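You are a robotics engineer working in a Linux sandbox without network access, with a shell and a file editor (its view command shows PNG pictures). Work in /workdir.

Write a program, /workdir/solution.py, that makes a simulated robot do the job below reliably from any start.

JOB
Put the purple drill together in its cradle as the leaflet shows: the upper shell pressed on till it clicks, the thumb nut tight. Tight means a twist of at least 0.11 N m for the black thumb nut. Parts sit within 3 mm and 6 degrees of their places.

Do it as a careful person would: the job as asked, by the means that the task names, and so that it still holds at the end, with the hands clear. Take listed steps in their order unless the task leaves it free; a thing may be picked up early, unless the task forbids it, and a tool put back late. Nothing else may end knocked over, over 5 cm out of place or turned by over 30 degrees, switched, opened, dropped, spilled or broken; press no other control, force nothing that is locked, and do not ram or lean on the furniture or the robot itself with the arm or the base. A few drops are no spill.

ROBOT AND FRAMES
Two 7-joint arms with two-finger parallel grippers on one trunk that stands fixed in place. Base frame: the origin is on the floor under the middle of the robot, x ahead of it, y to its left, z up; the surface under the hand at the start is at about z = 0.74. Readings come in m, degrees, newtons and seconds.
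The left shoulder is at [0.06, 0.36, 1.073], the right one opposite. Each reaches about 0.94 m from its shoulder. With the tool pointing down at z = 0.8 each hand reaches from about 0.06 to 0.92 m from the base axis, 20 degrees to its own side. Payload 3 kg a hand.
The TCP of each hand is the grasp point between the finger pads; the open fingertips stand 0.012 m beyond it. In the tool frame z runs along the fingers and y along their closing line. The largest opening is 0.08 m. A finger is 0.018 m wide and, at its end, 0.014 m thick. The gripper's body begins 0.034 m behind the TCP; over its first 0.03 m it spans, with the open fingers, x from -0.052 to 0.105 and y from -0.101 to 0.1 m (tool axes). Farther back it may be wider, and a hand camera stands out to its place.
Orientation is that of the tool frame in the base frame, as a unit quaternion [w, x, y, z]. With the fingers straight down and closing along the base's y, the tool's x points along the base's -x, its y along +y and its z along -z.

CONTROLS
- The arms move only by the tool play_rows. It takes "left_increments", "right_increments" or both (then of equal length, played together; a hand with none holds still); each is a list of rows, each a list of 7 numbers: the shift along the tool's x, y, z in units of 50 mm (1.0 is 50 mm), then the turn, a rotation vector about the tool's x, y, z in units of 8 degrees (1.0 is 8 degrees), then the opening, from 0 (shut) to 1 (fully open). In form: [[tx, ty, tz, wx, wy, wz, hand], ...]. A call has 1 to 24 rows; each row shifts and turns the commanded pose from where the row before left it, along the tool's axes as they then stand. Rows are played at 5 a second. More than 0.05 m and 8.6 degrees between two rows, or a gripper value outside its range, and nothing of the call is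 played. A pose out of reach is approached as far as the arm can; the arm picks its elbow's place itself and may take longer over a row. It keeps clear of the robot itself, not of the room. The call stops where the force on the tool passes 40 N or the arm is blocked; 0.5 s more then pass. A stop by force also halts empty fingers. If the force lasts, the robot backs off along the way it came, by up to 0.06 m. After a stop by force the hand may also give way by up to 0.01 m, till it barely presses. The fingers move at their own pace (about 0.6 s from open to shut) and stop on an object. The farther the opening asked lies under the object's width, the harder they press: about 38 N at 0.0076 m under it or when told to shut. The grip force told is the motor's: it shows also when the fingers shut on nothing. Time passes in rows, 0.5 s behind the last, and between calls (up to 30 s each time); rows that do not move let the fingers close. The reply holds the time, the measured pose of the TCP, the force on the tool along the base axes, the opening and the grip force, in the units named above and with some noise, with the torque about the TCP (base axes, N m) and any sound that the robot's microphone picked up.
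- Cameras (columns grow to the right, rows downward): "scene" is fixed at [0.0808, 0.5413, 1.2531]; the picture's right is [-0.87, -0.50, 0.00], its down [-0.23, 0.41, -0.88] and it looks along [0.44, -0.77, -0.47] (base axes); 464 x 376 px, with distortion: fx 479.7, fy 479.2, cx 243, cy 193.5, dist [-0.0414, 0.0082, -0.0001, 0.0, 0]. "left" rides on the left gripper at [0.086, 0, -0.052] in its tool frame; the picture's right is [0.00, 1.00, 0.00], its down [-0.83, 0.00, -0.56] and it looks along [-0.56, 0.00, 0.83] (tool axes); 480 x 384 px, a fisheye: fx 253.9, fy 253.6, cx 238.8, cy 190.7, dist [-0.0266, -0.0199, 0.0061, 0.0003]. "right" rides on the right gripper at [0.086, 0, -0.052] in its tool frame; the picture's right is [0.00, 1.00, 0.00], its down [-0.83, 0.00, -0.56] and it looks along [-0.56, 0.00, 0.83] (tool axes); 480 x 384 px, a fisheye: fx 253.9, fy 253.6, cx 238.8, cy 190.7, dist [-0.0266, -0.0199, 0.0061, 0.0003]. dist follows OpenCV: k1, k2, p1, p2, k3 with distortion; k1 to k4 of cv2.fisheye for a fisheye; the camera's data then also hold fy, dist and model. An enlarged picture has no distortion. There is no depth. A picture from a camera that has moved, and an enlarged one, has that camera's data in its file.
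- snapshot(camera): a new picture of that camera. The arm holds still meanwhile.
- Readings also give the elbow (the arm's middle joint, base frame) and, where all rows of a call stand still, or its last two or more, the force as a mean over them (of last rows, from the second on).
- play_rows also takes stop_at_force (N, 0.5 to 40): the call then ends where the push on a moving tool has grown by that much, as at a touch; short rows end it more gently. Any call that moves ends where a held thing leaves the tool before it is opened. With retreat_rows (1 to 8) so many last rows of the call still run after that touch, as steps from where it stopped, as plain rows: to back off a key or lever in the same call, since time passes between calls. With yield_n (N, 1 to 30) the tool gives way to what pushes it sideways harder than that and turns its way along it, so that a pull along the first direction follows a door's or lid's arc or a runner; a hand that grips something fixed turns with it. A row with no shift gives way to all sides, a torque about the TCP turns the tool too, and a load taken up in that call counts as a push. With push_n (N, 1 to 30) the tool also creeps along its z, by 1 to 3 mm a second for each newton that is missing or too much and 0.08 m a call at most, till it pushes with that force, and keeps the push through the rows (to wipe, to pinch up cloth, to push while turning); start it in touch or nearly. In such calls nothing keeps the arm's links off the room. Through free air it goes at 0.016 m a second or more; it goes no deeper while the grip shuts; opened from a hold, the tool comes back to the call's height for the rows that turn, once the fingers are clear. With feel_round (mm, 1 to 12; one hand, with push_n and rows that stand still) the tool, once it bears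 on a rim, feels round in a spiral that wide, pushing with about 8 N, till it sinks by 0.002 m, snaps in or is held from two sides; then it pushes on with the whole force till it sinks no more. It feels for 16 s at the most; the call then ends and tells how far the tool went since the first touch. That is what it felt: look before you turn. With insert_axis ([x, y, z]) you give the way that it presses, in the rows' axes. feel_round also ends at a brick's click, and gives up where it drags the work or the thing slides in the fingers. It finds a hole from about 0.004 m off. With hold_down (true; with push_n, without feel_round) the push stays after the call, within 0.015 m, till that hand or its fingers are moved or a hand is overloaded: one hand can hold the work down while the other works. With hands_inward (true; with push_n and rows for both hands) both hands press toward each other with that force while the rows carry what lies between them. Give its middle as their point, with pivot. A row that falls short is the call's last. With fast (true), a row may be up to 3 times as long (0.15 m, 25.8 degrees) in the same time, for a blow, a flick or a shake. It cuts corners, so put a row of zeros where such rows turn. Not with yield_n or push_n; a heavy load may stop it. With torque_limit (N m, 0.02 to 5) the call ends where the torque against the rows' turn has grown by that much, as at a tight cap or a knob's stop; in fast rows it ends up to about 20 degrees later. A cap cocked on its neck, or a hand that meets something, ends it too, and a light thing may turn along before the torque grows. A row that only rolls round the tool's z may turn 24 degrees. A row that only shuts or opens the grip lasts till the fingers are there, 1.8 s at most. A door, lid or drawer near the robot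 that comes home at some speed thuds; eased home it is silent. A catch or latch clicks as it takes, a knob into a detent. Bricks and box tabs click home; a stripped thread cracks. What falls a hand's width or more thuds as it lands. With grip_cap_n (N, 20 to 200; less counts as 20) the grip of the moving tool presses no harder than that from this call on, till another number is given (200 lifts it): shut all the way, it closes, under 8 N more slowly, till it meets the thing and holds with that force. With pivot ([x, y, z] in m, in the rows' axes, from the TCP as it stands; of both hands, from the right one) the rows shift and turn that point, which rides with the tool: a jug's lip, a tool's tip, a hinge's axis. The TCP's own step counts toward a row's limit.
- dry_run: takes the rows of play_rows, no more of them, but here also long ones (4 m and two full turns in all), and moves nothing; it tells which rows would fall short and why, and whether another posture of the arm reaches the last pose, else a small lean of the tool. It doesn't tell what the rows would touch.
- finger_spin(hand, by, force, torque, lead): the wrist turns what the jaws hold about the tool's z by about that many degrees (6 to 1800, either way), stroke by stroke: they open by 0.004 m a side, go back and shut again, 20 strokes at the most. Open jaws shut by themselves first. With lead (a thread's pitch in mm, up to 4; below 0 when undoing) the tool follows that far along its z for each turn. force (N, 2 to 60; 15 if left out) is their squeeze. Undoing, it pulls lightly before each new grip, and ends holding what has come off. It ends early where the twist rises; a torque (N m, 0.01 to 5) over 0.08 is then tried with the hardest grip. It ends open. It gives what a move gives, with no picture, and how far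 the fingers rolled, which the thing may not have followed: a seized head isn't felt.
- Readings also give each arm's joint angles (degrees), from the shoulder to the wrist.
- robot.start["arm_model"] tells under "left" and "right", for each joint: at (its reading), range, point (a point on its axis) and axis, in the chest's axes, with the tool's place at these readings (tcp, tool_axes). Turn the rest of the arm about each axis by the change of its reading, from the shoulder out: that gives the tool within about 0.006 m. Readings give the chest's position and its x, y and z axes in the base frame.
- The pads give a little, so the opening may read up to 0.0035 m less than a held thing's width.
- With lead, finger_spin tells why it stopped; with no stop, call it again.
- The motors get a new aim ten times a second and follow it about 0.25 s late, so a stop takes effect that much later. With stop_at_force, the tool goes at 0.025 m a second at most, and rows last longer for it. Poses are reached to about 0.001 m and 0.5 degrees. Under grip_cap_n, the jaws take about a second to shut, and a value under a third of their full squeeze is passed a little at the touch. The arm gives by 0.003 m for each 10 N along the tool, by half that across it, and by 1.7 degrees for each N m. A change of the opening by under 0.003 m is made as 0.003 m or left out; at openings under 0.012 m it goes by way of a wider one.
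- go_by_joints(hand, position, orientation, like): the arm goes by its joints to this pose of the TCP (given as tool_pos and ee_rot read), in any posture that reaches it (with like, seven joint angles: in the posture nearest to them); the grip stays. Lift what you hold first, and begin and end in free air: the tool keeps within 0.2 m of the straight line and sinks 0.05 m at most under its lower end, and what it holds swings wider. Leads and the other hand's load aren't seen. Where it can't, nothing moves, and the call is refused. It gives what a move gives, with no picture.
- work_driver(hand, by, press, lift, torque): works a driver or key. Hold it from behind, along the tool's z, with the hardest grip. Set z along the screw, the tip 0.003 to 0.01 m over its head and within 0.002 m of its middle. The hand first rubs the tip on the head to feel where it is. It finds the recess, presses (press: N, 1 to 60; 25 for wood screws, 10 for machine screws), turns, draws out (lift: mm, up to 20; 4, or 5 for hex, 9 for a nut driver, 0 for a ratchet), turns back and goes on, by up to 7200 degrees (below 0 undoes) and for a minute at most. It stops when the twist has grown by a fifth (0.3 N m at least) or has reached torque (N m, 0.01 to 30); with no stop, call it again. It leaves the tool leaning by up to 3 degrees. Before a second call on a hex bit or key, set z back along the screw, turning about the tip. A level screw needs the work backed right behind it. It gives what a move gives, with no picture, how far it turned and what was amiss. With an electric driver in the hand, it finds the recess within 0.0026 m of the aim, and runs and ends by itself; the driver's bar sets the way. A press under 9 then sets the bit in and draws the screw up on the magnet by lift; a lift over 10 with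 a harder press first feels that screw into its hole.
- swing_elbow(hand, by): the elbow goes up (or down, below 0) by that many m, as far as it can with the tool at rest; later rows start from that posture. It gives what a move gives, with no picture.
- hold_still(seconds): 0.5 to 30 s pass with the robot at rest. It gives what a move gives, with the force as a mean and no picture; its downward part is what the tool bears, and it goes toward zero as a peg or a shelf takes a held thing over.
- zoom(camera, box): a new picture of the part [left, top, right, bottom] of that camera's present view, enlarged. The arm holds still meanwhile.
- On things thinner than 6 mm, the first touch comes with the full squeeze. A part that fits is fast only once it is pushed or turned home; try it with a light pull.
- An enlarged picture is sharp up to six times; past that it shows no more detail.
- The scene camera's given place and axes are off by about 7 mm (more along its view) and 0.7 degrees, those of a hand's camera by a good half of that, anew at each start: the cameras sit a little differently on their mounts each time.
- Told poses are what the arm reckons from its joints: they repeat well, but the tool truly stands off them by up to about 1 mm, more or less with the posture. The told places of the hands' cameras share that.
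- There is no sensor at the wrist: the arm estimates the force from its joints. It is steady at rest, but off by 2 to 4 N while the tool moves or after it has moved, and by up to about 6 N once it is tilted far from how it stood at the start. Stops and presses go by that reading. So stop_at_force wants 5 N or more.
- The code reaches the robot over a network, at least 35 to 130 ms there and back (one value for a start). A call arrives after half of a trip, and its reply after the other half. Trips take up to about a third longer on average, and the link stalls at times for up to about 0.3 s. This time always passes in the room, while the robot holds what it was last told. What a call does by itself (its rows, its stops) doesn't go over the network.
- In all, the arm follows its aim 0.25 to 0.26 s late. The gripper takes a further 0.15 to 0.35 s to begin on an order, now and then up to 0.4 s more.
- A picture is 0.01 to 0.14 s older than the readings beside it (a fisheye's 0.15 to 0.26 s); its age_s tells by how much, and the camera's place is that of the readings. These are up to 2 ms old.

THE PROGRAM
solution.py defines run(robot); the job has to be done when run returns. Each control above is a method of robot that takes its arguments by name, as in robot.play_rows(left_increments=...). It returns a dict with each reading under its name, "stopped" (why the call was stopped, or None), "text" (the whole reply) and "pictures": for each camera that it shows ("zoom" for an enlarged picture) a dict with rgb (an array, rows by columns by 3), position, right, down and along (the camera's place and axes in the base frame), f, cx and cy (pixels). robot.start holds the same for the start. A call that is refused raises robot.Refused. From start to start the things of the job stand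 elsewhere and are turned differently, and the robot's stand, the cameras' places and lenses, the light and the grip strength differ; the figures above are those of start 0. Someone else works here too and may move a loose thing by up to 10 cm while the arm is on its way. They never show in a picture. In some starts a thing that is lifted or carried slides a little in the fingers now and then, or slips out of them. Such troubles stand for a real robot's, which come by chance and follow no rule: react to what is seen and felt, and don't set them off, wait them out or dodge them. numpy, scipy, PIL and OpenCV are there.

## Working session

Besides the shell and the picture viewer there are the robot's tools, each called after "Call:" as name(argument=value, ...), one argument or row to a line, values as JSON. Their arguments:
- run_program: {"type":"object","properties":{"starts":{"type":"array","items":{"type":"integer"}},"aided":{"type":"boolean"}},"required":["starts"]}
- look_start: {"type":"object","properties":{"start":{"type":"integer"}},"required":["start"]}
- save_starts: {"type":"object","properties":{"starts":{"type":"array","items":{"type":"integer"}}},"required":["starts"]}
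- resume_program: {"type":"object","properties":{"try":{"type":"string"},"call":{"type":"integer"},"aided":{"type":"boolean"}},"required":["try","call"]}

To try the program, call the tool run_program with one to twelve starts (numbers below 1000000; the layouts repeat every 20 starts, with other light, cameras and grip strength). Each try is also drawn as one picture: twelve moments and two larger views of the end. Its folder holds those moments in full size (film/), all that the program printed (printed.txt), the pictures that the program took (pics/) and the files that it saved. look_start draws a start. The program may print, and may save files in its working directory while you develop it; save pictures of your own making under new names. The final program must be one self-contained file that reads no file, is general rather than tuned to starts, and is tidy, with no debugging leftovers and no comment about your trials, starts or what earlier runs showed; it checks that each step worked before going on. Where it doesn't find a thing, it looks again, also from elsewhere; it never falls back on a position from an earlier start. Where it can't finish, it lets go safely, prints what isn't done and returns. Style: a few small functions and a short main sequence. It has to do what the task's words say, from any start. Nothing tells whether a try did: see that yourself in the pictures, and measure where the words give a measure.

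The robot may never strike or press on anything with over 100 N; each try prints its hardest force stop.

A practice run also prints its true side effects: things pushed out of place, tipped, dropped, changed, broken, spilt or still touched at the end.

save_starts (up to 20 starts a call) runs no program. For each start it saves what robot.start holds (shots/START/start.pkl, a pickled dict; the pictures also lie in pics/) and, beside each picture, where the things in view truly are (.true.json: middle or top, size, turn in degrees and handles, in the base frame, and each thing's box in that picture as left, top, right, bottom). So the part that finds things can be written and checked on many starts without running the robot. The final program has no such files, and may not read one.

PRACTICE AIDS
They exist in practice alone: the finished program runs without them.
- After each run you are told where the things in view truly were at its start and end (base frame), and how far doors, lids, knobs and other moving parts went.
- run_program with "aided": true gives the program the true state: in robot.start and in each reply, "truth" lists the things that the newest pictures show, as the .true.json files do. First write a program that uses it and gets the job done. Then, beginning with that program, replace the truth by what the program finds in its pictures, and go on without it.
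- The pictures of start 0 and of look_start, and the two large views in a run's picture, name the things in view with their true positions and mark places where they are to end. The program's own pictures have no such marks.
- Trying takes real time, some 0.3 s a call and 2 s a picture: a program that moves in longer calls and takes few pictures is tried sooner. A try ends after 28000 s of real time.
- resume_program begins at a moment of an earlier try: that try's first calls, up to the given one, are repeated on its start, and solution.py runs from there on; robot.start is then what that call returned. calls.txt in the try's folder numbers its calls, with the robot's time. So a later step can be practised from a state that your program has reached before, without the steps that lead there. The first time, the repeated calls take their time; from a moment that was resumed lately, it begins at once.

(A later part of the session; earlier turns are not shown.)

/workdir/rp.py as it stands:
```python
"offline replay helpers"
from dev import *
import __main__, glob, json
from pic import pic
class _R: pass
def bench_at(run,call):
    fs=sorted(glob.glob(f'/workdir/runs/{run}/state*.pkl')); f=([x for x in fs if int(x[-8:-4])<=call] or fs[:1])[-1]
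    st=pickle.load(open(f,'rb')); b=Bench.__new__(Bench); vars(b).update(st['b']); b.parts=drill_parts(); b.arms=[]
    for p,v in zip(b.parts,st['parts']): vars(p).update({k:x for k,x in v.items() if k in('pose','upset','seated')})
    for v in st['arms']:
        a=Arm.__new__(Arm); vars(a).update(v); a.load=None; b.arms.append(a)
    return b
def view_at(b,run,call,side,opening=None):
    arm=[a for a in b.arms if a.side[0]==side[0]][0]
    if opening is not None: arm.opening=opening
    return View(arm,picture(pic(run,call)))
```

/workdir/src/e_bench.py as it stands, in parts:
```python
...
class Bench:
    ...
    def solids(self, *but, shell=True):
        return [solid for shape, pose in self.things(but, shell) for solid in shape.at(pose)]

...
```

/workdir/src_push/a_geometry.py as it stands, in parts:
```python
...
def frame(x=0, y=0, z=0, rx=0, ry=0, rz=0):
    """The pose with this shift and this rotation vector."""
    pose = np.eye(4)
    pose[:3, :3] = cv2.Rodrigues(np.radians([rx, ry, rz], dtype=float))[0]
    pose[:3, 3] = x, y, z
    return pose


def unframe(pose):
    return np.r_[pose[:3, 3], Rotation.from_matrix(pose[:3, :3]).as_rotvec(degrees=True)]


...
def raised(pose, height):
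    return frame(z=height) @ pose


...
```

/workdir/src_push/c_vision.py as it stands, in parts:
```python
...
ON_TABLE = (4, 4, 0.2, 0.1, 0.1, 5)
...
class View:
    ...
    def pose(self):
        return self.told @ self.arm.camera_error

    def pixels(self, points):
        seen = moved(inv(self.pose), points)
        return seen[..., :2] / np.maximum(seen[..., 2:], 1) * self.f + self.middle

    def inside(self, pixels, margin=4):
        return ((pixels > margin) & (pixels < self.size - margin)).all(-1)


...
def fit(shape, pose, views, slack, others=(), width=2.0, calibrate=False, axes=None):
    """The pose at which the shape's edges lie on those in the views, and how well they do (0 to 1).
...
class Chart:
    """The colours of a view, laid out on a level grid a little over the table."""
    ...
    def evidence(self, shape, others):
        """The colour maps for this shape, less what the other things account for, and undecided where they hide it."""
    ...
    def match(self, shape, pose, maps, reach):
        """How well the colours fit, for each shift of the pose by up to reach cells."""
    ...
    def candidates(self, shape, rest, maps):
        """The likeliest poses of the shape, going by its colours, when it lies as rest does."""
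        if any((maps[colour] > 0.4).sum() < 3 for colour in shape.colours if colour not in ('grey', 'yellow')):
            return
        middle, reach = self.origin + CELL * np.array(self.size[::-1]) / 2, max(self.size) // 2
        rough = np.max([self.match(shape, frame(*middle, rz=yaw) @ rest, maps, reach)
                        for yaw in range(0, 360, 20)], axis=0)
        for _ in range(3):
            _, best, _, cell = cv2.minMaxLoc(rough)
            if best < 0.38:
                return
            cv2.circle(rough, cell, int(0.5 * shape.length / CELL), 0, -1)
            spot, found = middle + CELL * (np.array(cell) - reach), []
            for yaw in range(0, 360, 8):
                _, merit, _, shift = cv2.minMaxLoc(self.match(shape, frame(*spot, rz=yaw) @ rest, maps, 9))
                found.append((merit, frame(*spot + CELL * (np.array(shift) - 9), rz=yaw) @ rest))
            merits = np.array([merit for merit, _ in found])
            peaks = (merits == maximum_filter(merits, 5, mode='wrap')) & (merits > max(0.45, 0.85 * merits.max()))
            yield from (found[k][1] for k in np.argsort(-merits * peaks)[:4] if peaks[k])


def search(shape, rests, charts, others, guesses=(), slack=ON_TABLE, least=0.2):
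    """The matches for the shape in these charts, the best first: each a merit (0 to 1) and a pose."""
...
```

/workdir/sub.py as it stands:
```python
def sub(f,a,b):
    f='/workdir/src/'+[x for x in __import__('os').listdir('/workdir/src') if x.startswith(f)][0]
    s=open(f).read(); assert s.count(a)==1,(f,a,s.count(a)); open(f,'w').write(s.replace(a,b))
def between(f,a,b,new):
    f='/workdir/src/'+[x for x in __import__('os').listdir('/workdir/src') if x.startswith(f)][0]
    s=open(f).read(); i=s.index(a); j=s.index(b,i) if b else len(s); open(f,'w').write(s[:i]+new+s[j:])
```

```bash
cd /workdir; ./sm 037 | cut -c1-1200; grep -n "place upper shell" runs/037_start167/log.txt | head -3; awk '/place upper shell/{f=1} f' runs/037_start167/log.txt | head -70 | cut -c1-220
```

```text
== 037_start160 #534 touch | END 718 1149s
== 037_start161 #140 the right arm was stopped: the held thing left the tool | FOUND work light tilt 0 upset False | #244 hold17 SLID [-0.1  0.3  1.2  3.1  0.6 -0.2] motor shift 1.22 | #455 plan right cost 64 pitch -30 roll 0 w 38 open 50 lift 0 set down  | END 729 1219s
== 037_start162 #245 touch | #306 the speed board is not where it was | FOUND speed board tilt 0 upset False | #379 touch | FOUND contact block tilt 0 upset False | END 690 1165s
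== 037_start163 #154 the right arm was stopped: the held thing left the tool | FOUND gearbox tilt 90 upset True | #194 the right arm was stopped: the held thing left the tool | FOUND gearbox tilt 90 upset True | FOUND gearbox tilt 0 upset False | #312 hold21 SLID [-0.6 -0.   0.4  0.   4.1 -0. ] gearbox shift 2.54 | #363 plan left cost 74 pitch 6 roll -18 w 36 open 44 lift 17 seat  | #393 hold31 SLID [-0.3 -0.5  1.6 -3.  -0.8  0.2] motor shift 1.44 | #393 the motor has slid too far in the fingers | #417 plan left cost 74 pitch 6 roll -18 w 36 open 44 lift 17 seat  | #537 hold49 SLID [-1.   0.   3.   0.  -0.6  0.2] direction slider shift 1.97 | #587 hold55 SLID [ 1.2 -0.2  0.7 -0.1 -0.5 -0.1] speed board shift 1.4 | #777 the right arm was stopped: the held thing left the tool | FOUND bit holder tilt 0 upset False | #808 plan left cost 77 pitch -30 roll 0 w 18 open 26 lift 1 seat  | END 934 1835s
== 037_start166 END 607 1054s
== 037_start167 #369 hold36 SLID [ 0.4 -0.   1.1  0.3 -1.   0.4] speed board shift 1.2 | #529 the left arm was stopped: the held thing left the tool | not here upper shell [479.7 319.1 739.2   0.    0.    0. ] tilt 0 upset True | not here upper shell [479.7 319.1 739.2   0.    0.    0. ] tilt 0 upset True | not here upper shell [479.7 319.1 739.2   0.    0.    0. ] tilt 0 upset True | #664 the upper shell was not found | not here upper shell [479.7 319.1 739.2   0.    0.    0. ] tilt 0 upset True | not here upper shell [479.7 319.1 739.2   0.    0.    0. ] tilt 0 upset True | not here upper shell [479.7 319.1 739.2   0.    0.    0. ] tilt 0 upset True | #800 the upper shell was not found | not here upper shell [479.7 319.1 739.2   0.    0.    0. ] tilt 0 upset True | not here upper shell [479.7 319.1 739.2   0.    0.    0. ] tilt 0 upset True | not here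 upper shell [479.7 319.1 739.2   0.    0.    0. ] tilt 0 upset True | #936 the upper shell was not found | not here upper shell [479.7 319.1 739.2   0.    0.    0. ] tilt 0 upset True | not here upper shell [479.7 319.1 739.2   0.    0.    0. ] tilt 0 upset True | not here upper shell [479.7 319.1 739.2   0.    0.    0. ] tilt 0 ups
== 037_start170 #490 touch | END 685 1198s
== 037_start172 #125 plan right cost 47 pitch 24 roll 9 w 0 open 0 lift 0 drag  | FOUND work light tilt 0 upset False | #285 plan left cost 73 pitch 18 roll -12 w 36 open 48 lift 14 seat  | #649 the upper shell did not click | #704 the upper shell did not click | END 846 1661s
== 037_start175 #358 the fingers did not close on the speed board | FOUND speed board tilt 0 upset False | #484 touch | #496 touch | #502 touch | #511 touch | END 811 1351s
== 037_start178 #125 plan right cost 49 pitch -24 roll -0 w 0 open 0 lift 0 drag  | FOUND work light tilt 0 upset False | #399 plan left cost 57 pitch -24 roll 0 w 0 open 0 lift 0 drag  | FOUND speed board tilt 0 upset False | END 773 1455s
== 037_start179 #125 plan right cost 72 pitch -36 roll -0 w 0 open 0 lift 0 drag  | FOUND gearbox tilt 0 upset False | #437 hold36 SLID [ 2.3 -0.1 -0.   0.2  0.1 -0.1] speed board shift 1.49 | END 730 1298s
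== 037_start192 #125 plan right cost 48 pitch -24 roll -9 w 0 open 0 lift 0 drag  | FOUND work light tilt 0 upset False | #275 plan left cost 71 pitch 18 roll -12 w 36 open 48 lift 16 seat  | #305 hold22 SLID [ 0.4 -0.1  1.7 -0.4  0.2 -0.1] motor shift 1.78 | #489 hold46 SLID [ 0.8 -0.   0.9 -0.1  0.7  0.1] work light shift 1.27 | #597 touch | #600 hold59 SLID [-1.  -0.   1.   0.4  8.2 -0.9] upper shell shift 5.66 | END 734 1344s
214:#495 [869s] place upper shell
233:#535 [903s] place upper shell
255:#670 [1150s] place upper shell
#495 [869s] place upper shell
  #495 [869s] locate upper shell
    #503 search UPPER_SHELL [(0.54, array([ 479.4,  318.6, -173.6])), (0.33, array([ 478.4,  318.1, -175. ]))]
    spot upper shell [ 479.4  318.6  739.3    0.    -0.  -173.6] 
  plan left cost 8 pitch 0 roll 0 w 44 open 56 lift 0 seat goal [621.   97.1 778.2   0.1   0.  -90.2]
  #509 fit54 LOWER_SHELL moved [ 0.6 -1.2  0.3  0.   0.   0.1] merit 0.65
  #509 [886s] put_in upper shell
    #509 [886s] take upper shell
      #514 sight55 [ 0.2 -0.3 -0.   0.  -0.   0. ] [0.79, 0.79, 0.79, 0.4, 0.44, 0.43, 0.36] 
      #520 settle [-0.3 -0.1  0.2  0.1  0.2 -0.2]
      #521 play_rows {'stop_at_force': 9} STOP: None F [0.0, -0.6, -0.1] pos [0.4912, 0.3406, 0.7554] op 0.0558 []
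      #522 settle [ 0.1 -0.3 -0.3  0.1  0.2 -0.2]
      #524 fit56 UPPER_SHELL moved [ 0.   0.1 -0.2  0.1 -0.1 -0. ] merit 0.75
      #527 fit57 UPPER_SHELL moved [ 0.2 -0.1 -0.   0.  -0.  -0. ] merit 0.63
      held vs plan [ 0.2  0.3 -0.3  0.3 -0.  -0.1] opening 42.9 
    #529 play_rows {} STOP: the held thing left the tool; the commanded pose is now the measured o F [0.1, -0.6, -0.5] pos [0.492, 0.3409, 0.8714] op 0.0 []
    !! Mishap the left arm was stopped: stopped in row 3 (left hand): the held thing left the tool; the commanded pose is now the measured one
  !! Mishap the left arm was stopped: stopped in row 3 (left hand): the held thing left the tool; the commanded pose is now the measured one
#529 [900s] recover
#535 [903s] place upper shell
  #535 [903s] locate upper shell
    #535 [903s] find upper shell
      #540 search UPPER_SHELL [(0.26, array([ 477.6,  318.2, -169. ])), (0.17, array([ 477.5,  322.6, -175.4]))]
      #554 search UPPER_SHELL [(0.22, array([ 473.4,  316.3, -174.9]))]
      #554 search UPPER_SHELL []
      #554 recognise58 [ 472.9  317.3  739.8   -5.5    0.8 -173.9] [0.52]
      not here upper shell [479.7 319.1 739.2   0.    0.    0. ] tilt 0 upset True 
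      #592 search UPPER_SHELL [(0.35, array([ 476.2,  318.4, -170.6])), (0.33, array([ 476.2,  319.2, -170.2])), (0.26, array([ 477.1,  317.7, -168.8]))]
      #609 search UPPER_SHELL []
      #609 search UPPER_SHELL []
      #609 recognise59 [480.4 315.  758.5   5.4 107.   29.3] [0.39]
      not here upper shell [479.7 319.1 739.2   0.    0.    0. ] tilt 0 upset True 
      #647 search UPPER_SHELL [(0.27, array([ 477.6,  318.4, -169. ])), (0.13, array([ 477.5,  312.7, -174.4]))]
      #664 search UPPER_SHELL []
      #664 search UPPER_SHELL []
      #664 recognise60 [479.  317.  761.7  12.9 106.   26.8] [0.5]
      not here upper shell [479.7 319.1 739.2   0.    0.    0. ] tilt 0 upset True 
      !! Mishap the upper shell was not found
    !! Mishap the upper shell was not found
  !! Mishap the upper shell was not found
#664 [1141s] recover
#670 [1150s] place upper shell
  #670 [1150s] locate upper shell
    #670 [1150s] find upper shell
      #676 search UPPER_SHELL [(0.25, array([ 477.4,  318.3, -169. ])), (0.15, array([ 476.5,  322.1, -176.2]))]
      #690 search UPPER_SHELL []
      #690 search UPPER_SHELL []
      #690 recognise61 [473.3 315.5 764.3  15.1 106.9  28.1] [0.56]
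      not here upper shell [479.7 319.1 739.2   0.    0.    0. ] tilt 0 upset True 
      #728 search UPPER_SHELL [(0.35, array([ 475. ,  319.5, -173.3])), (0.33, array([ 476. ,  319.7, -170.3])), (0.27, array([ 477.2,  317.4, -168.8]))]
      #745 search UPPER_SHELL []
      #745 search UPPER_SHELL []
      #745 recognise62 [487.4 328.2 788.2  63.2  94.5 -85.7] [0.6]
      not here upper shell [479.7 319.1 739.2   0.    0.    0. ] tilt 0 upset True 
      #783 search UPPER_SHELL [(0.27, array([ 477.7,  318.5, -169.1]))]
      #800 search UPPER_SHELL []
      #800 search UPPER_SHELL []
      #800 recognise63 [473.2 316.3 764.3  14.6 106.4  27.7] [0.49]
      not here upper shell [479.7 319.1 739.2   0.    0.    0. ] tilt 0 upset True 
      !! Mishap the upper shell was not found
    !! Mishap the upper shell was not found
  !! Mishap the upper shell was not found
#800 [1376s] recover
#806 [1391s] place upper shell
  #806 [1391s] locate upper shell
    #806 [1391s] find upper shell
      #812 search UPPER_SHELL [(0.25, array([ 477.4,  318.1, -169. ])), (0.16, array([ 477.2,  322.1, -175.4]))]
      #826 search UPPER_SHELL []
      #826 search UPPER_SHELL []
      #826 recognise64 [489.1 325.6 788.3  63.   92.6 -87.8] [0.58]
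```

```bash
cd /workdir && awk '/place upper shell/{f=1} f' runs/037_start172/log.txt | grep -v settle | head -90 | cut -c1-230 | sed 's/the force on the tool changed by as much as was asked; the commanded p/touch/'
```

```text
#550 [1066s] place upper shell
  #550 [1070s] locate upper shell
    #555 search UPPER_SHELL [(0.54, array([733.5, 167.9, -82.2])), (0.33, array([733.1, 168.8, -81. ]))]
    spot upper shell [733.5 167.9 740.6  -0.    0.  -82.2] 
  plan left cost 10 pitch 0 roll 0 w 44 open 56 lift 0 seat goal [770.1  -3.  779.5  -0.   -0.2 -90. ]
  #563 fit54 LOWER_SHELL moved [ 0.2 -0.2  0.1  0.   0.  -0.1] merit 0.67
  #563 [1084s] put_in upper shell
    #563 [1084s] take upper shell
      #568 sight55 [ 0.4 -0.9  0.1  0.  -0.   0.4] [0.86, 0.86, 0.44, 0.53, 0.45, 0.41, 0.42] 
      #571 play_rows {'stop_at_force': 9} STOP: None F [-0.6, 0.9, 0.8] pos [0.7106, 0.1791, 0.7551] op 0.056 []
      #574 fit56 UPPER_SHELL moved [ 0.   0.  -0.   0.1 -0.2 -0.1] merit 0.84
      #577 fit57 UPPER_SHELL moved [-0.5  0.1  0.   0.  -0.   0.1] merit 0.80
      held vs plan [ 0.6  0.2  0.4  0.  -0.1 -0. ] opening 43.0 
    #583 hold58 same [-0.  -0.   0.1  0.1  0.  -0. ] upper shell shift 0.07 [0.81, 0.81, 0.81, 0.81, 0.81, 0.81, 0.81] op 42.9 ratio 1.01
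    #590 play_rows {'stop_at_force': 7} STOP: None F [0.5, 0.4, -0.7] pos [0.75, 0.0121, 0.7971] op 0.0429 []
    lowered [-0.1  0.3  2.9  0.3  0.1 -0.1] lift 0
    #590 [1114s] let_go
    #595 inspect59 upper shell [-0.6 -0.1  1.2  0.1 -0.2 -0.2] 0.85  
CHECKPOINT 595
#595 [1118s] press_shut upper shell
  #595 [1118s] press
    #603 play_rows {'stop_at_force': 30} STOP: None F [-5.7, -4.7, 15.9] pos [0.7813, -0.0008, 0.8147] op 0.0 []
  #606 inspect60 upper shell [-0.9  0.3  1.6 -0.1 -0.2 -0.3] 0.74  
  #606 [1135s] press
    #611 play_rows {'stop_at_force': 37} STOP: None F [-5.0, -4.7, 16.7] pos [0.781, -0.0009, 0.8148] op 0.0 []
  #614 inspect61 upper shell [-0.3  0.4  1.4 -0.  -0.2  0. ] 0.74  
  #614 [1144s] press
    #620 play_rows {'stop_at_force': 30} STOP: touch F [-0.6, -1.9, 3.9] pos [0.7426, 0.0161, 0.8148] op 0.0 []
  #623 inspect62 upper shell [-0.4  1.3  1.4  0.  -0.1 -0.2] 0.8  
  #623 [1156s] press
    #627 play_rows {'stop_at_force': 37} STOP: touch F [-0.6, -1.2, 4.9] pos [0.743, 0.0158, 0.8148] op 0.0 []
  #630 inspect63 upper shell [-0.2  0.8  1.5  0.  -0.3 -0.3] 0.8  
  #630 [1167s] press
    #635 play_rows {'stop_at_force': 30} STOP: None F [-0.2, -1.8, 0.7] pos [0.7878, -0.0141, 0.8213] op 0.0 []
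    #636 play_rows {'stop_at_force': 30} STOP: None F [0.2, -1.3, 0.6] pos [0.7876, -0.0144, 0.8205] op 0.0 []
    #637 play_rows {'stop_at_force': 30} STOP: None F [-0.1, -1.0, 1.3] pos [0.7876, -0.0145, 0.8195] op 0.0 []
  #640 inspect64 upper shell [-0.7  0.9  1.7 -0.1 -0.2 -0.2] 0.81  
  #640 [1176s] press
    #644 play_rows {'stop_at_force': 37} STOP: None F [0.0, -1.2, 0.9] pos [0.7878, -0.0141, 0.8224] op 0.0 []
    #645 play_rows {'stop_at_force': 37} STOP: None F [0.7, -1.2, 0.8] pos [0.7887, -0.0137, 0.8214] op 0.0 []
    #646 play_rows {'stop_at_force': 37} STOP: None F [0.8, -1.0, 1.4] pos [0.7885, -0.014, 0.8198] op 0.0 []
  #649 inspect65 upper shell [-0.7  0.7  1.6 -0.1 -0.2 -0.2] 0.8  
  !! Mishap the upper shell did not click
#649 [1184s] recover
#655 [1187s] press_shut upper shell
  #655 [1187s] press
    #660 play_rows {'stop_at_force': 30} STOP: None F [-8.2, -4.7, 20.2] pos [0.7811, -0.0008, 0.8145] op 0.0 []
  #663 inspect66 upper shell [-0.5  0.6  1.6 -0.1 -0.2 -0.1] 0.74  
  #663 [1196s] press
    #667 play_rows {'stop_at_force': 37} STOP: None F [-9.0, -6.8, 19.9] pos [0.7806, -0.0003, 0.8145] op 0.0 []
  #670 inspect67 upper shell [-0.2  0.7  1.6 -0.1 -0.2 -0. ] 0.75  
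  #670 [1205s] press
    #675 play_rows {'stop_at_force': 30} STOP: touch F [-0.5, -1.1, 4.5] pos [0.7425, 0.0165, 0.8146] op 0.0 []
  #678 inspect68 upper shell [-0.3  0.5  1.4  0.  -0.3 -0.1] 0.8  
  #678 [1217s] press
    #682 play_rows {'stop_at_force': 37} STOP: touch F [0.1, -1.2, 2.9] pos [0.7427, 0.0161, 0.8146] op 0.0 []
  #685 inspect69 upper shell [-0.2  0.8  1.4 -0.  -0.3 -0.3] 0.8  
  #685 [1228s] press
    #690 play_rows {'stop_at_force': 30} STOP: None F [1.3, -1.0, 0.7] pos [0.7879, -0.0143, 0.8214] op 0.0 []
    #691 play_rows {'stop_at_force': 30} STOP: None F [2.0, -1.0, 0.6] pos [0.7884, -0.0143, 0.8207] op 0.0 []
    #692 play_rows {'stop_at_force': 30} STOP: None F [1.2, -1.4, 0.3] pos [0.7879, -0.0145, 0.8201] op 0.0 []
  #695 inspect70 upper shell [-0.9  1.1  1.6 -0.  -0.1 -0.2] 0.81  
  #695 [1236s] press
    #699 play_rows {'stop_at_force': 37} STOP: None F [1.1, -1.6, 1.7] pos [0.7878, -0.0145, 0.8214] op 0.0 []
    #700 play_rows {'stop_at_force': 37} STOP: None F [0.5, -1.6, 1.0] pos [0.7882, -0.0147, 0.8203] op 0.0 []
    #701 play_rows {'stop_at_force': 37} STOP: None F [0.1, -1.7, 0.9] pos [0.7879, -0.0145, 0.8192] op 0.0 []
  #704 inspect71 upper shell [-0.6  1.   1.5 -0.1 -0.2 -0.2] 0.8  
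  !! Mishap the upper shell did not click
#704 [1244s] recover
#710 [1248s] press_shut upper shell
  #710 [1248s] press
    #715 play_rows {'stop_at_force': 30} STOP: None F [-3.7, -2.9, 15.3] pos [0.781, -0.0005, 0.8146] op 0.0 []
  #718 inspect72 upper shell [-0.4  0.8  1.4 -0.1 -0.2 -0.2] 0.74  
  #718 [1258s] press
    #724 play_rows {'stop_at_force': 37} STOP: touch F [-1.7, -3.0, 4.5] pos [0.7814, -0.0009, 0.814] op 0.0 ['heard: snap']
  #727 inspect73 upper shell [-0.5  0.8  0.7 -0.2 -0.3 -0.1] 0.77  
#727 [1271s] place bit holder
  #727 [1274s] locate bit holder
    #733 search HOLDER [(0.68, array([ 858.2, -419.8,  179.9])), (0.68, array([ 858.2, -419.8,  179.9])), (0.41, array([ 858.2, -419.8,   -0.1]))]
    spot bit holder [ 858.2 -419.8  746.5    0.    -0.   179.9] 
  plan right cost 18 pitch 0 roll 0 w 18 open 26 lift 0 seat goal [693.1  21.  806.6   0.2   0.  -90.4]
  #738 fit74 LOWER_SHELL moved [-0.2  0.8  0.  -0.  -0.  -0.2] merit 0.55
  #738 [1289s] put_in bit holder
    #738 [1289s] take bit holder
      #743 sight75 [-0.6 -0.3  0.1 -0.   0.   0. ] [0.88, 0.4, 0.4, 0.37, 0.39, 0.32, 0.29] 
      #745 play_rows {'stop_at_force': 9} STOP: None F [-0.1, -1.4, 1.8] pos [0.839, -0.4198, 0.7546] op 0.0269 []
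      #748 fit76 HOLDER moved [-0.  -0.  -0.1 -0.   0.2  0. ] merit 0.86
      #751 fit77 HOLDER moved [-0.2  0.4  0.  -0.  -0.1  0.2] merit 0.83
      held vs plan [ 0.2  0.1 -0.2 -0.1  0.1  0.1] opening 17.0 
    #757 hold78 same [ 0.1  0.  -0.2  0.1  0.3  0. ] bit holder shift 0.09 [0.8, 0.79, 0.79, 0.79, 0.79, 0.79, 0.39] op 17.0 ratio 0.95
```

```bash
cd /workdir && python pic.py 037_start167 503 540 554 >/dev/null; cat pic.py; ls runs/037_start167/pics | sed -n 60,80p; cp tmp/m.png tmp/m2.png; python -c "
import cv2,numpy as np
cv2.imwrite('tmp/m2.png',np.vstack([cv2.imread('runs/037_start167/fit0%d.jpg'%k) for k in (58,59)]))"
```

```text
import glob,sys
def pic(run,call):
    "file of the zoom picture taken at this call of a run folder"
    d=glob.glob(f'/workdir/runs/{run}')[0]
    calls=[int(l.split()[0]) for l in open(d+'/calls.txt') if l.split()[-1]=='zoom']
    files=sorted(glob.glob(d+'/pics/*_zoom.png'),key=lambda f:int(f.split('/')[-1].split('_')[0]))
    k=max(i for i,c in enumerate(calls) if c<=call)
    return files[k]
if __name__=='__main__':
    from mont import mont
    fs=[pic(sys.argv[1],int(c)) for c in sys.argv[2:]]; print(fs); mont(fs,min(3,len(fs)),'/workdir/tmp/m.png',1)
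1063_zoom.png
1072_zoom.json
1072_zoom.png
1077_zoom.json
1077_zoom.png
1081_zoom.json
1081_zoom.png
1087_zoom.json
1087_zoom.png
1091_zoom.json
1091_zoom.png
1099_zoom.json
1099_zoom.png
109_zoom.json
109_zoom.png
1103_zoom.json
1103_zoom.png
1107_zoom.json
1107_zoom.png
1111_zoom.json
1111_zoom.png
```

View /workdir/tmp/m2.png

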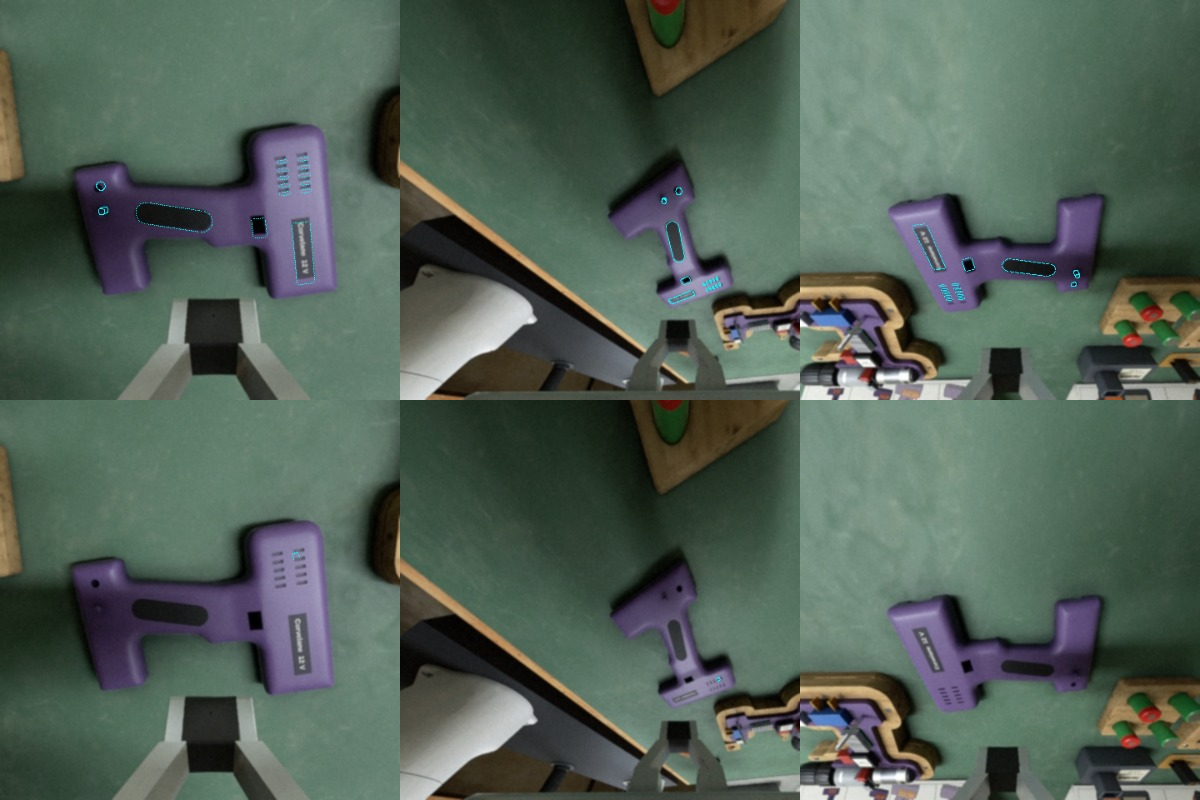

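```bash
cd /workdir && cat > t68.py <<'EOF'
from rp import *
run='037_start167'
b=bench_at(run,500); part=b.parts[7]
calls=[int(l.split()[0]) for l in open(f'runs/{run}/calls.txt') if l.split()[-1]=='zoom']
true=frame(475,318,b.table,rz=-172)
rests=[raised(r,b.table) for r in part.rests()]
for c in [c for c in calls if c in range(500,504) or c in range(535,700)]:
    v=view_at(b,run,c,'left',0 if c>530 else 80)
    if not v.inside(v.pixels(true[:3,3])) or v.pose[1,3]<50: continue
    ch=Chart(v,b.table); others=b.solids(part); maps=ch.evidence(part.shape,others)
    p,m=fit(part.shape,true,[v],ON_TABLE,others,2.5)
    t=time.time()
    C=list(ch.candidates(part.shape,rests[0],maps))
    print(c,'true fit',unframe(p)[[0,1,5]].round(1),round(m,2),'col',ch.match(part.shape,p,maps,1).max().round(2),'cands',[unframe(inv(p)@q)[[0,1,5]].round(1).tolist() for q in C],[round(fit(part.shape,q,[v],ON_TABLE,others,2.5)[1],2) for q in C],f'{time.time()-t:.1f}s')
EOF
OMP_NUM_THREADS=1 python t68.py
```

```text
503 true fit [ 475.9  318.3 -173.2] 0.35 col 0.68 cands [[-1.5, 0.1, -2.8]] [np.float64(0.48)] 0.7s
540 true fit [ 475.6  317.8 -172.1] 0.75 col 0.64 cands [[-0.8, -1.6, -3.9]] [np.float64(0.58)] 0.6s
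545 true fit [ 475.6  317.7 -172. ] 0.77 col 0.72 cands [[3.1, 1.0, -4.0]] [np.float64(0.32)] 0.7s
550 true fit [ 475.3  317.9 -172. ] 0.72 col 0.52 cands [[4.4, 4.8, -4.0]] [np.float64(0.38)] 1.4s
554 true fit [ 475.4  317.3 -171.9] 0.77 col 0.64 cands [[0.4, 2.3, 3.9], [-23.2, 135.0, -164.1]] [np.float64(0.63), np.float64(0.16)] 1.1s
560 true fit [ 475.1  317.4 -172. ] 0.77 col 0.62 cands [[-1.8, -3.4, 4.0]] [np.float64(0.4)] 0.7s
592 true fit [ 472.4  318.3 -170.8] 0.24 col 0.49 cands [[-13.0, -3.5, -5.2]] [np.float64(0.61)] 0.5s
600 true fit [ 475.6  317.5 -172. ] 0.78 col 0.73 cands [[4.7, 1.4, -4.0]] [np.float64(0.24)] 0.7s
605 true fit [ 475.6  318.  -172.1] 0.71 col 0.53 cands [[-1.5, -4.8, -3.9]] [np.float64(0.53)] 1.4s
609 true fit [ 475.4  316.9 -171.9] 0.79 col 0.63 cands [[-0.9, 1.4, 3.9], [-22.5, 133.8, -164.1]] [np.float64(0.65), np.float64(0.15)] 1.2s
615 true fit [ 475.6  317.5 -172. ] 0.74 col 0.67 cands [[-2.4, 1.0, 4.0]] [np.float64(0.4)] 0.8s
655 true fit [ 475.7  317.8 -172. ] 0.78 col 0.73 cands [[3.8, 0.6, -4.0]] [np.float64(0.24)] 0.8s
660 true fit [ 475.6  317.9 -172. ] 0.72 col 0.54 cands [[-4.1, 8.2, 4.0]] [np.float64(0.25)] 1.5s
664 true fit [ 475.5  317.2 -172. ] 0.77 col 0.63 cands [[0.8, 2.3, 4.0], [-24.6, 137.1, -164.0]] [np.float64(0.63), np.float64(0.14)] 1.2s
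676 true fit [ 475.4  317.7 -172. ] 0.74 col 0.64 cands [[-2.7, -1.4, 4.0]] [np.float64(0.4)] 0.7s
681 true fit [ 475.6  317.6 -172. ] 0.8 col 0.72 cands [[3.8, 1.3, -4.0]] [np.float64(0.23)] 0.8s
686 true fit [ 475.4  318.2 -172.1] 0.73 col 0.54 cands [[-4.2, 5.4, 4.1]] [np.float64(0.33)] 1.5s
690 true fit [ 475.7  317.2 -172. ] 0.77 col 0.64 cands [[-0.8, 1.3, 4.0], [-22.6, 133.6, -164.0]] [np.float64(0.57), np.float64(0.16)] 1.3s
696 true fit [ 475.1  317.4 -172. ] 0.78 col 0.62 cands [[-2.4, -1.6, 4.0]] [np.float64(0.41)] 0.6s
```

```bash
cd /workdir && python - <<'EOF'
from sub import *
sub('c','''            for yaw in range(0, 360, 8):
''','''            for yaw in np.linspace(0, 360, max(45, int(shape.length)), endpoint=False):
''')
sub('c','''            peaks = (merits == maximum_filter(merits, 5, mode='wrap')) & (merits > max(0.45, 0.85 * merits.max()))
''','''            peaks = merits == maximum_filter(merits, len(merits) // 9, mode='wrap')
            peaks &= merits > max(0.45, 0.85 * merits.max())
''')
EOF
OMP_NUM_THREADS=1 python t68.py
```

```text
503 true fit [ 475.9  318.3 -173.2] 0.35 col 0.68 cands [[-3.4, 0.3, -0.4]] [np.float64(0.79)] 3.1s
540 true fit [ 475.6  317.8 -172.1] 0.75 col 0.64 cands [[1.2, -1.9, 0.3]] [np.float64(0.75)] 1.8s
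545 true fit [ 475.6  317.7 -172. ] 0.77 col 0.72 cands [[0.8, -0.7, 0.2]] [np.float64(0.77)] 2.6s
550 true fit [ 475.3  317.9 -172. ] 0.72 col 0.52 cands [[2.5, 5.0, -1.6]] [np.float64(0.33)] 2.0s
554 true fit [ 475.4  317.3 -171.9] 0.77 col 0.64 cands [[0.2, 0.4, 0.2], [-21.5, 132.7, -166.1]] [np.float64(0.77), np.float64(0.13)] 2.8s
560 true fit [ 475.1  317.4 -172. ] 0.77 col 0.62 cands [[0.4, -1.7, 0.2]] [np.float64(0.77)] 1.6s
592 true fit [ 472.4  318.3 -170.8] 0.24 col 0.49 cands [[-11.1, -3.8, -2.8]] [np.float64(0.83)] 1.6s
600 true fit [ 475.6  317.5 -172. ] 0.78 col 0.73 cands [[0.5, -0.0, 0.2]] [np.float64(0.78)] 2.3s
605 true fit [ 475.6  318.  -172.1] 0.71 col 0.53 cands [[1.3, 0.8, 0.3]] [np.float64(0.71)] 1.8s
609 true fit [ 475.4  316.9 -171.9] 0.79 col 0.63 cands [[-0.9, 1.4, 0.2], [-20.5, 133.5, -166.1]] [np.float64(0.79), np.float64(0.12)] 3.5s
615 true fit [ 475.6  317.5 -172. ] 0.74 col 0.67 cands [[1.5, 0.5, 0.2]] [np.float64(0.74)] 3.0s
655 true fit [ 475.7  317.8 -172. ] 0.78 col 0.73 cands [[-0.1, 1.2, 0.2]] [np.float64(0.78)] 2.8s
660 true fit [ 475.6  317.9 -172. ] 0.72 col 0.54 cands [[1.8, 7.4, 0.2]] [np.float64(0.36)] 1.6s
664 true fit [ 475.5  317.2 -172. ] 0.77 col 0.63 cands [[-1.5, 0.6, 0.2], [-24.4, 139.1, -164.3]] [np.float64(0.77), np.float64(0.12)] 2.6s
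676 true fit [ 475.4  317.7 -172. ] 0.74 col 0.64 cands [[-0.7, -1.7, 0.3]] [np.float64(0.74)] 1.6s
681 true fit [ 475.6  317.6 -172. ] 0.8 col 0.72 cands [[1.5, -0.5, 0.2]] [np.float64(0.8)] 2.4s
686 true fit [ 475.4  318.2 -172.1] 0.73 col 0.54 cands [[1.8, 4.6, 0.3]] [np.float64(0.73)] 1.9s
690 true fit [ 475.7  317.2 -172. ] 0.77 col 0.64 cands [[-0.8, 1.3, 0.2], [-22.6, 133.6, -166.1]] [np.float64(0.77), np.float64(0.12)] 3.8s
696 true fit [ 475.1  317.4 -172. ] 0.78 col 0.62 cands [[-0.4, -1.9, 0.2]] [np.float64(0.78)] 1.9s
```

```bash
cd /workdir && cat > t69.py <<'EOF'
import glob,re
for d in sorted(glob.glob('runs/03[3-7]_*')):
    L=open(d+'/log.txt').read()
    if 'press_shut' not in L: continue
    seg=L[L.index('press_shut'):]; seg=seg[:seg.index('place bit holder')] if 'place bit holder' in seg else seg
    out=[]
    for l in seg.split('\n'):
        m=re.search(r"stop_at_force': (3\d)} STOP: (\w+).*F \[(.*?)\] pos \[(.*?)\] op .*?(\[.*\])",l)
        if m: out.append(f"{m[1]}{'T' if m[2]!='None' else '-'} Fz{float(m[3].split(',')[2]):.0f} x{float(m[4].split(',')[0])*1000:.0f}{' SNAP' if 'snap' in m[5] else ''}")
    cal=re.findall(r"cal right .*? \[(.*?)\]$",L,re.M)
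    print(d[5:],[round(float(x)) for x in cal[0].split(',')[:2]],' | '.join(out[:5]),'early snap' if 'snap' in L[:L.index('press_shut')] else '')
EOF
python t69.py
```

```text
033_start101 [671, 46] 30T Fz4 x688 SNAP 
033_start104 [720, 47] 30T Fz3 x735 SNAP 
033_start105 [670, 48] 30T Fz5 x686 SNAP 
033_start108 [670, 47] 30T Fz3 x686 SNAP 
033_start111 [671, -53] 30T Fz4 x687 SNAP 
033_start112 [770, -2] 30- Fz21 x780 SNAP 
033_start113 [621, -103] 30T Fz5 x636 SNAP 
033_start114 [721, -53] 30T Fz1 x736 SNAP 
033_start116 [671, -3] 30T Fz1 x687 SNAP 
033_start117 [672, -53] 30T Fz3 x688 SNAP 
033_start118 [670, 46] 30T Fz5 x687 SNAP 
033_start119 [720, -3] 30T Fz1 x737 SNAP 
034_start120 [620, -153] 30T Fz1 x636 SNAP 
034_start122 [620, -3] 30T Fz4 x636 SNAP 
034_start123 [770, -1] 30T Fz7 x780 SNAP 
034_start126 [670, -52] 30T Fz3 x686 SNAP 
034_start127 [620, 98] 30T Fz3 x636 SNAP 
034_start129 [620, -2] 30T Fz1 x636 SNAP 
034_start130 [620, -102] 30T Fz5 x635 SNAP 
034_start132 [771, -4] 30- Fz19 x781 | 37T Fz5 x781 SNAP 
034_start135 [670, 97] 30T Fz3 x686 SNAP 
034_start136 [671, -3] 30T Fz3 x687 SNAP 
034_start138 [670, 47] 30T Fz4 x686 SNAP 
034_start139 [721, -3] 30T Fz4 x737 SNAP 
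035_start141 [670, 47] 30T Fz2 x686 SNAP 
035_start143 [770, -3] 30- Fz19 x780 | 37T Fz3 x780 SNAP 
035_start144 [719, 48] 30T Fz1 x736 SNAP 
035_start145 [671, 46] 30T Fz0 x687 SNAP 
035_start148 [670, 47] 30T Fz6 x686 SNAP 
035_start149 [620, -3] 30T Fz2 x636 SNAP 
035_start151 [670, -53] 30T Fz2 x687 SNAP 
035_start153 [621, -102] 30T Fz3 x636 SNAP 
035_start154 [720, -52] 30T Fz4 x737 SNAP 
035_start157 [670, -53] 30T Fz3 x686 SNAP 
035_start159 [721, -3] 30T Fz3 x738 SNAP 
037_start160 [621, -153] 30T Fz5 x636 SNAP 
037_start161 [670, 47] 30T Fz5 x686 SNAP 
037_start162 [621, -3] 30T Fz5 x636 SNAP 
037_start163 [770, -2] 30- Fz24 x780 SNAP 
037_start166 [671, -54] 30T Fz3 x688 SNAP 
037_start170 [620, -103] 30T Fz4 x636 SNAP 
037_start172 [771, -3] 30- Fz16 x781 | 37- Fz17 x781 | 30T Fz4 x743 | 37T Fz5 x743 | 30- Fz1 x788 
037_start175 [670, 98] 30T Fz3 x686 SNAP 
037_start178 [671, 47] 30T Fz3 x686 SNAP 
037_start179 [721, -3] 30T Fz0 x738 SNAP 
037_start192 [771, -3] 30T Fz4 x780 SNAP 
```

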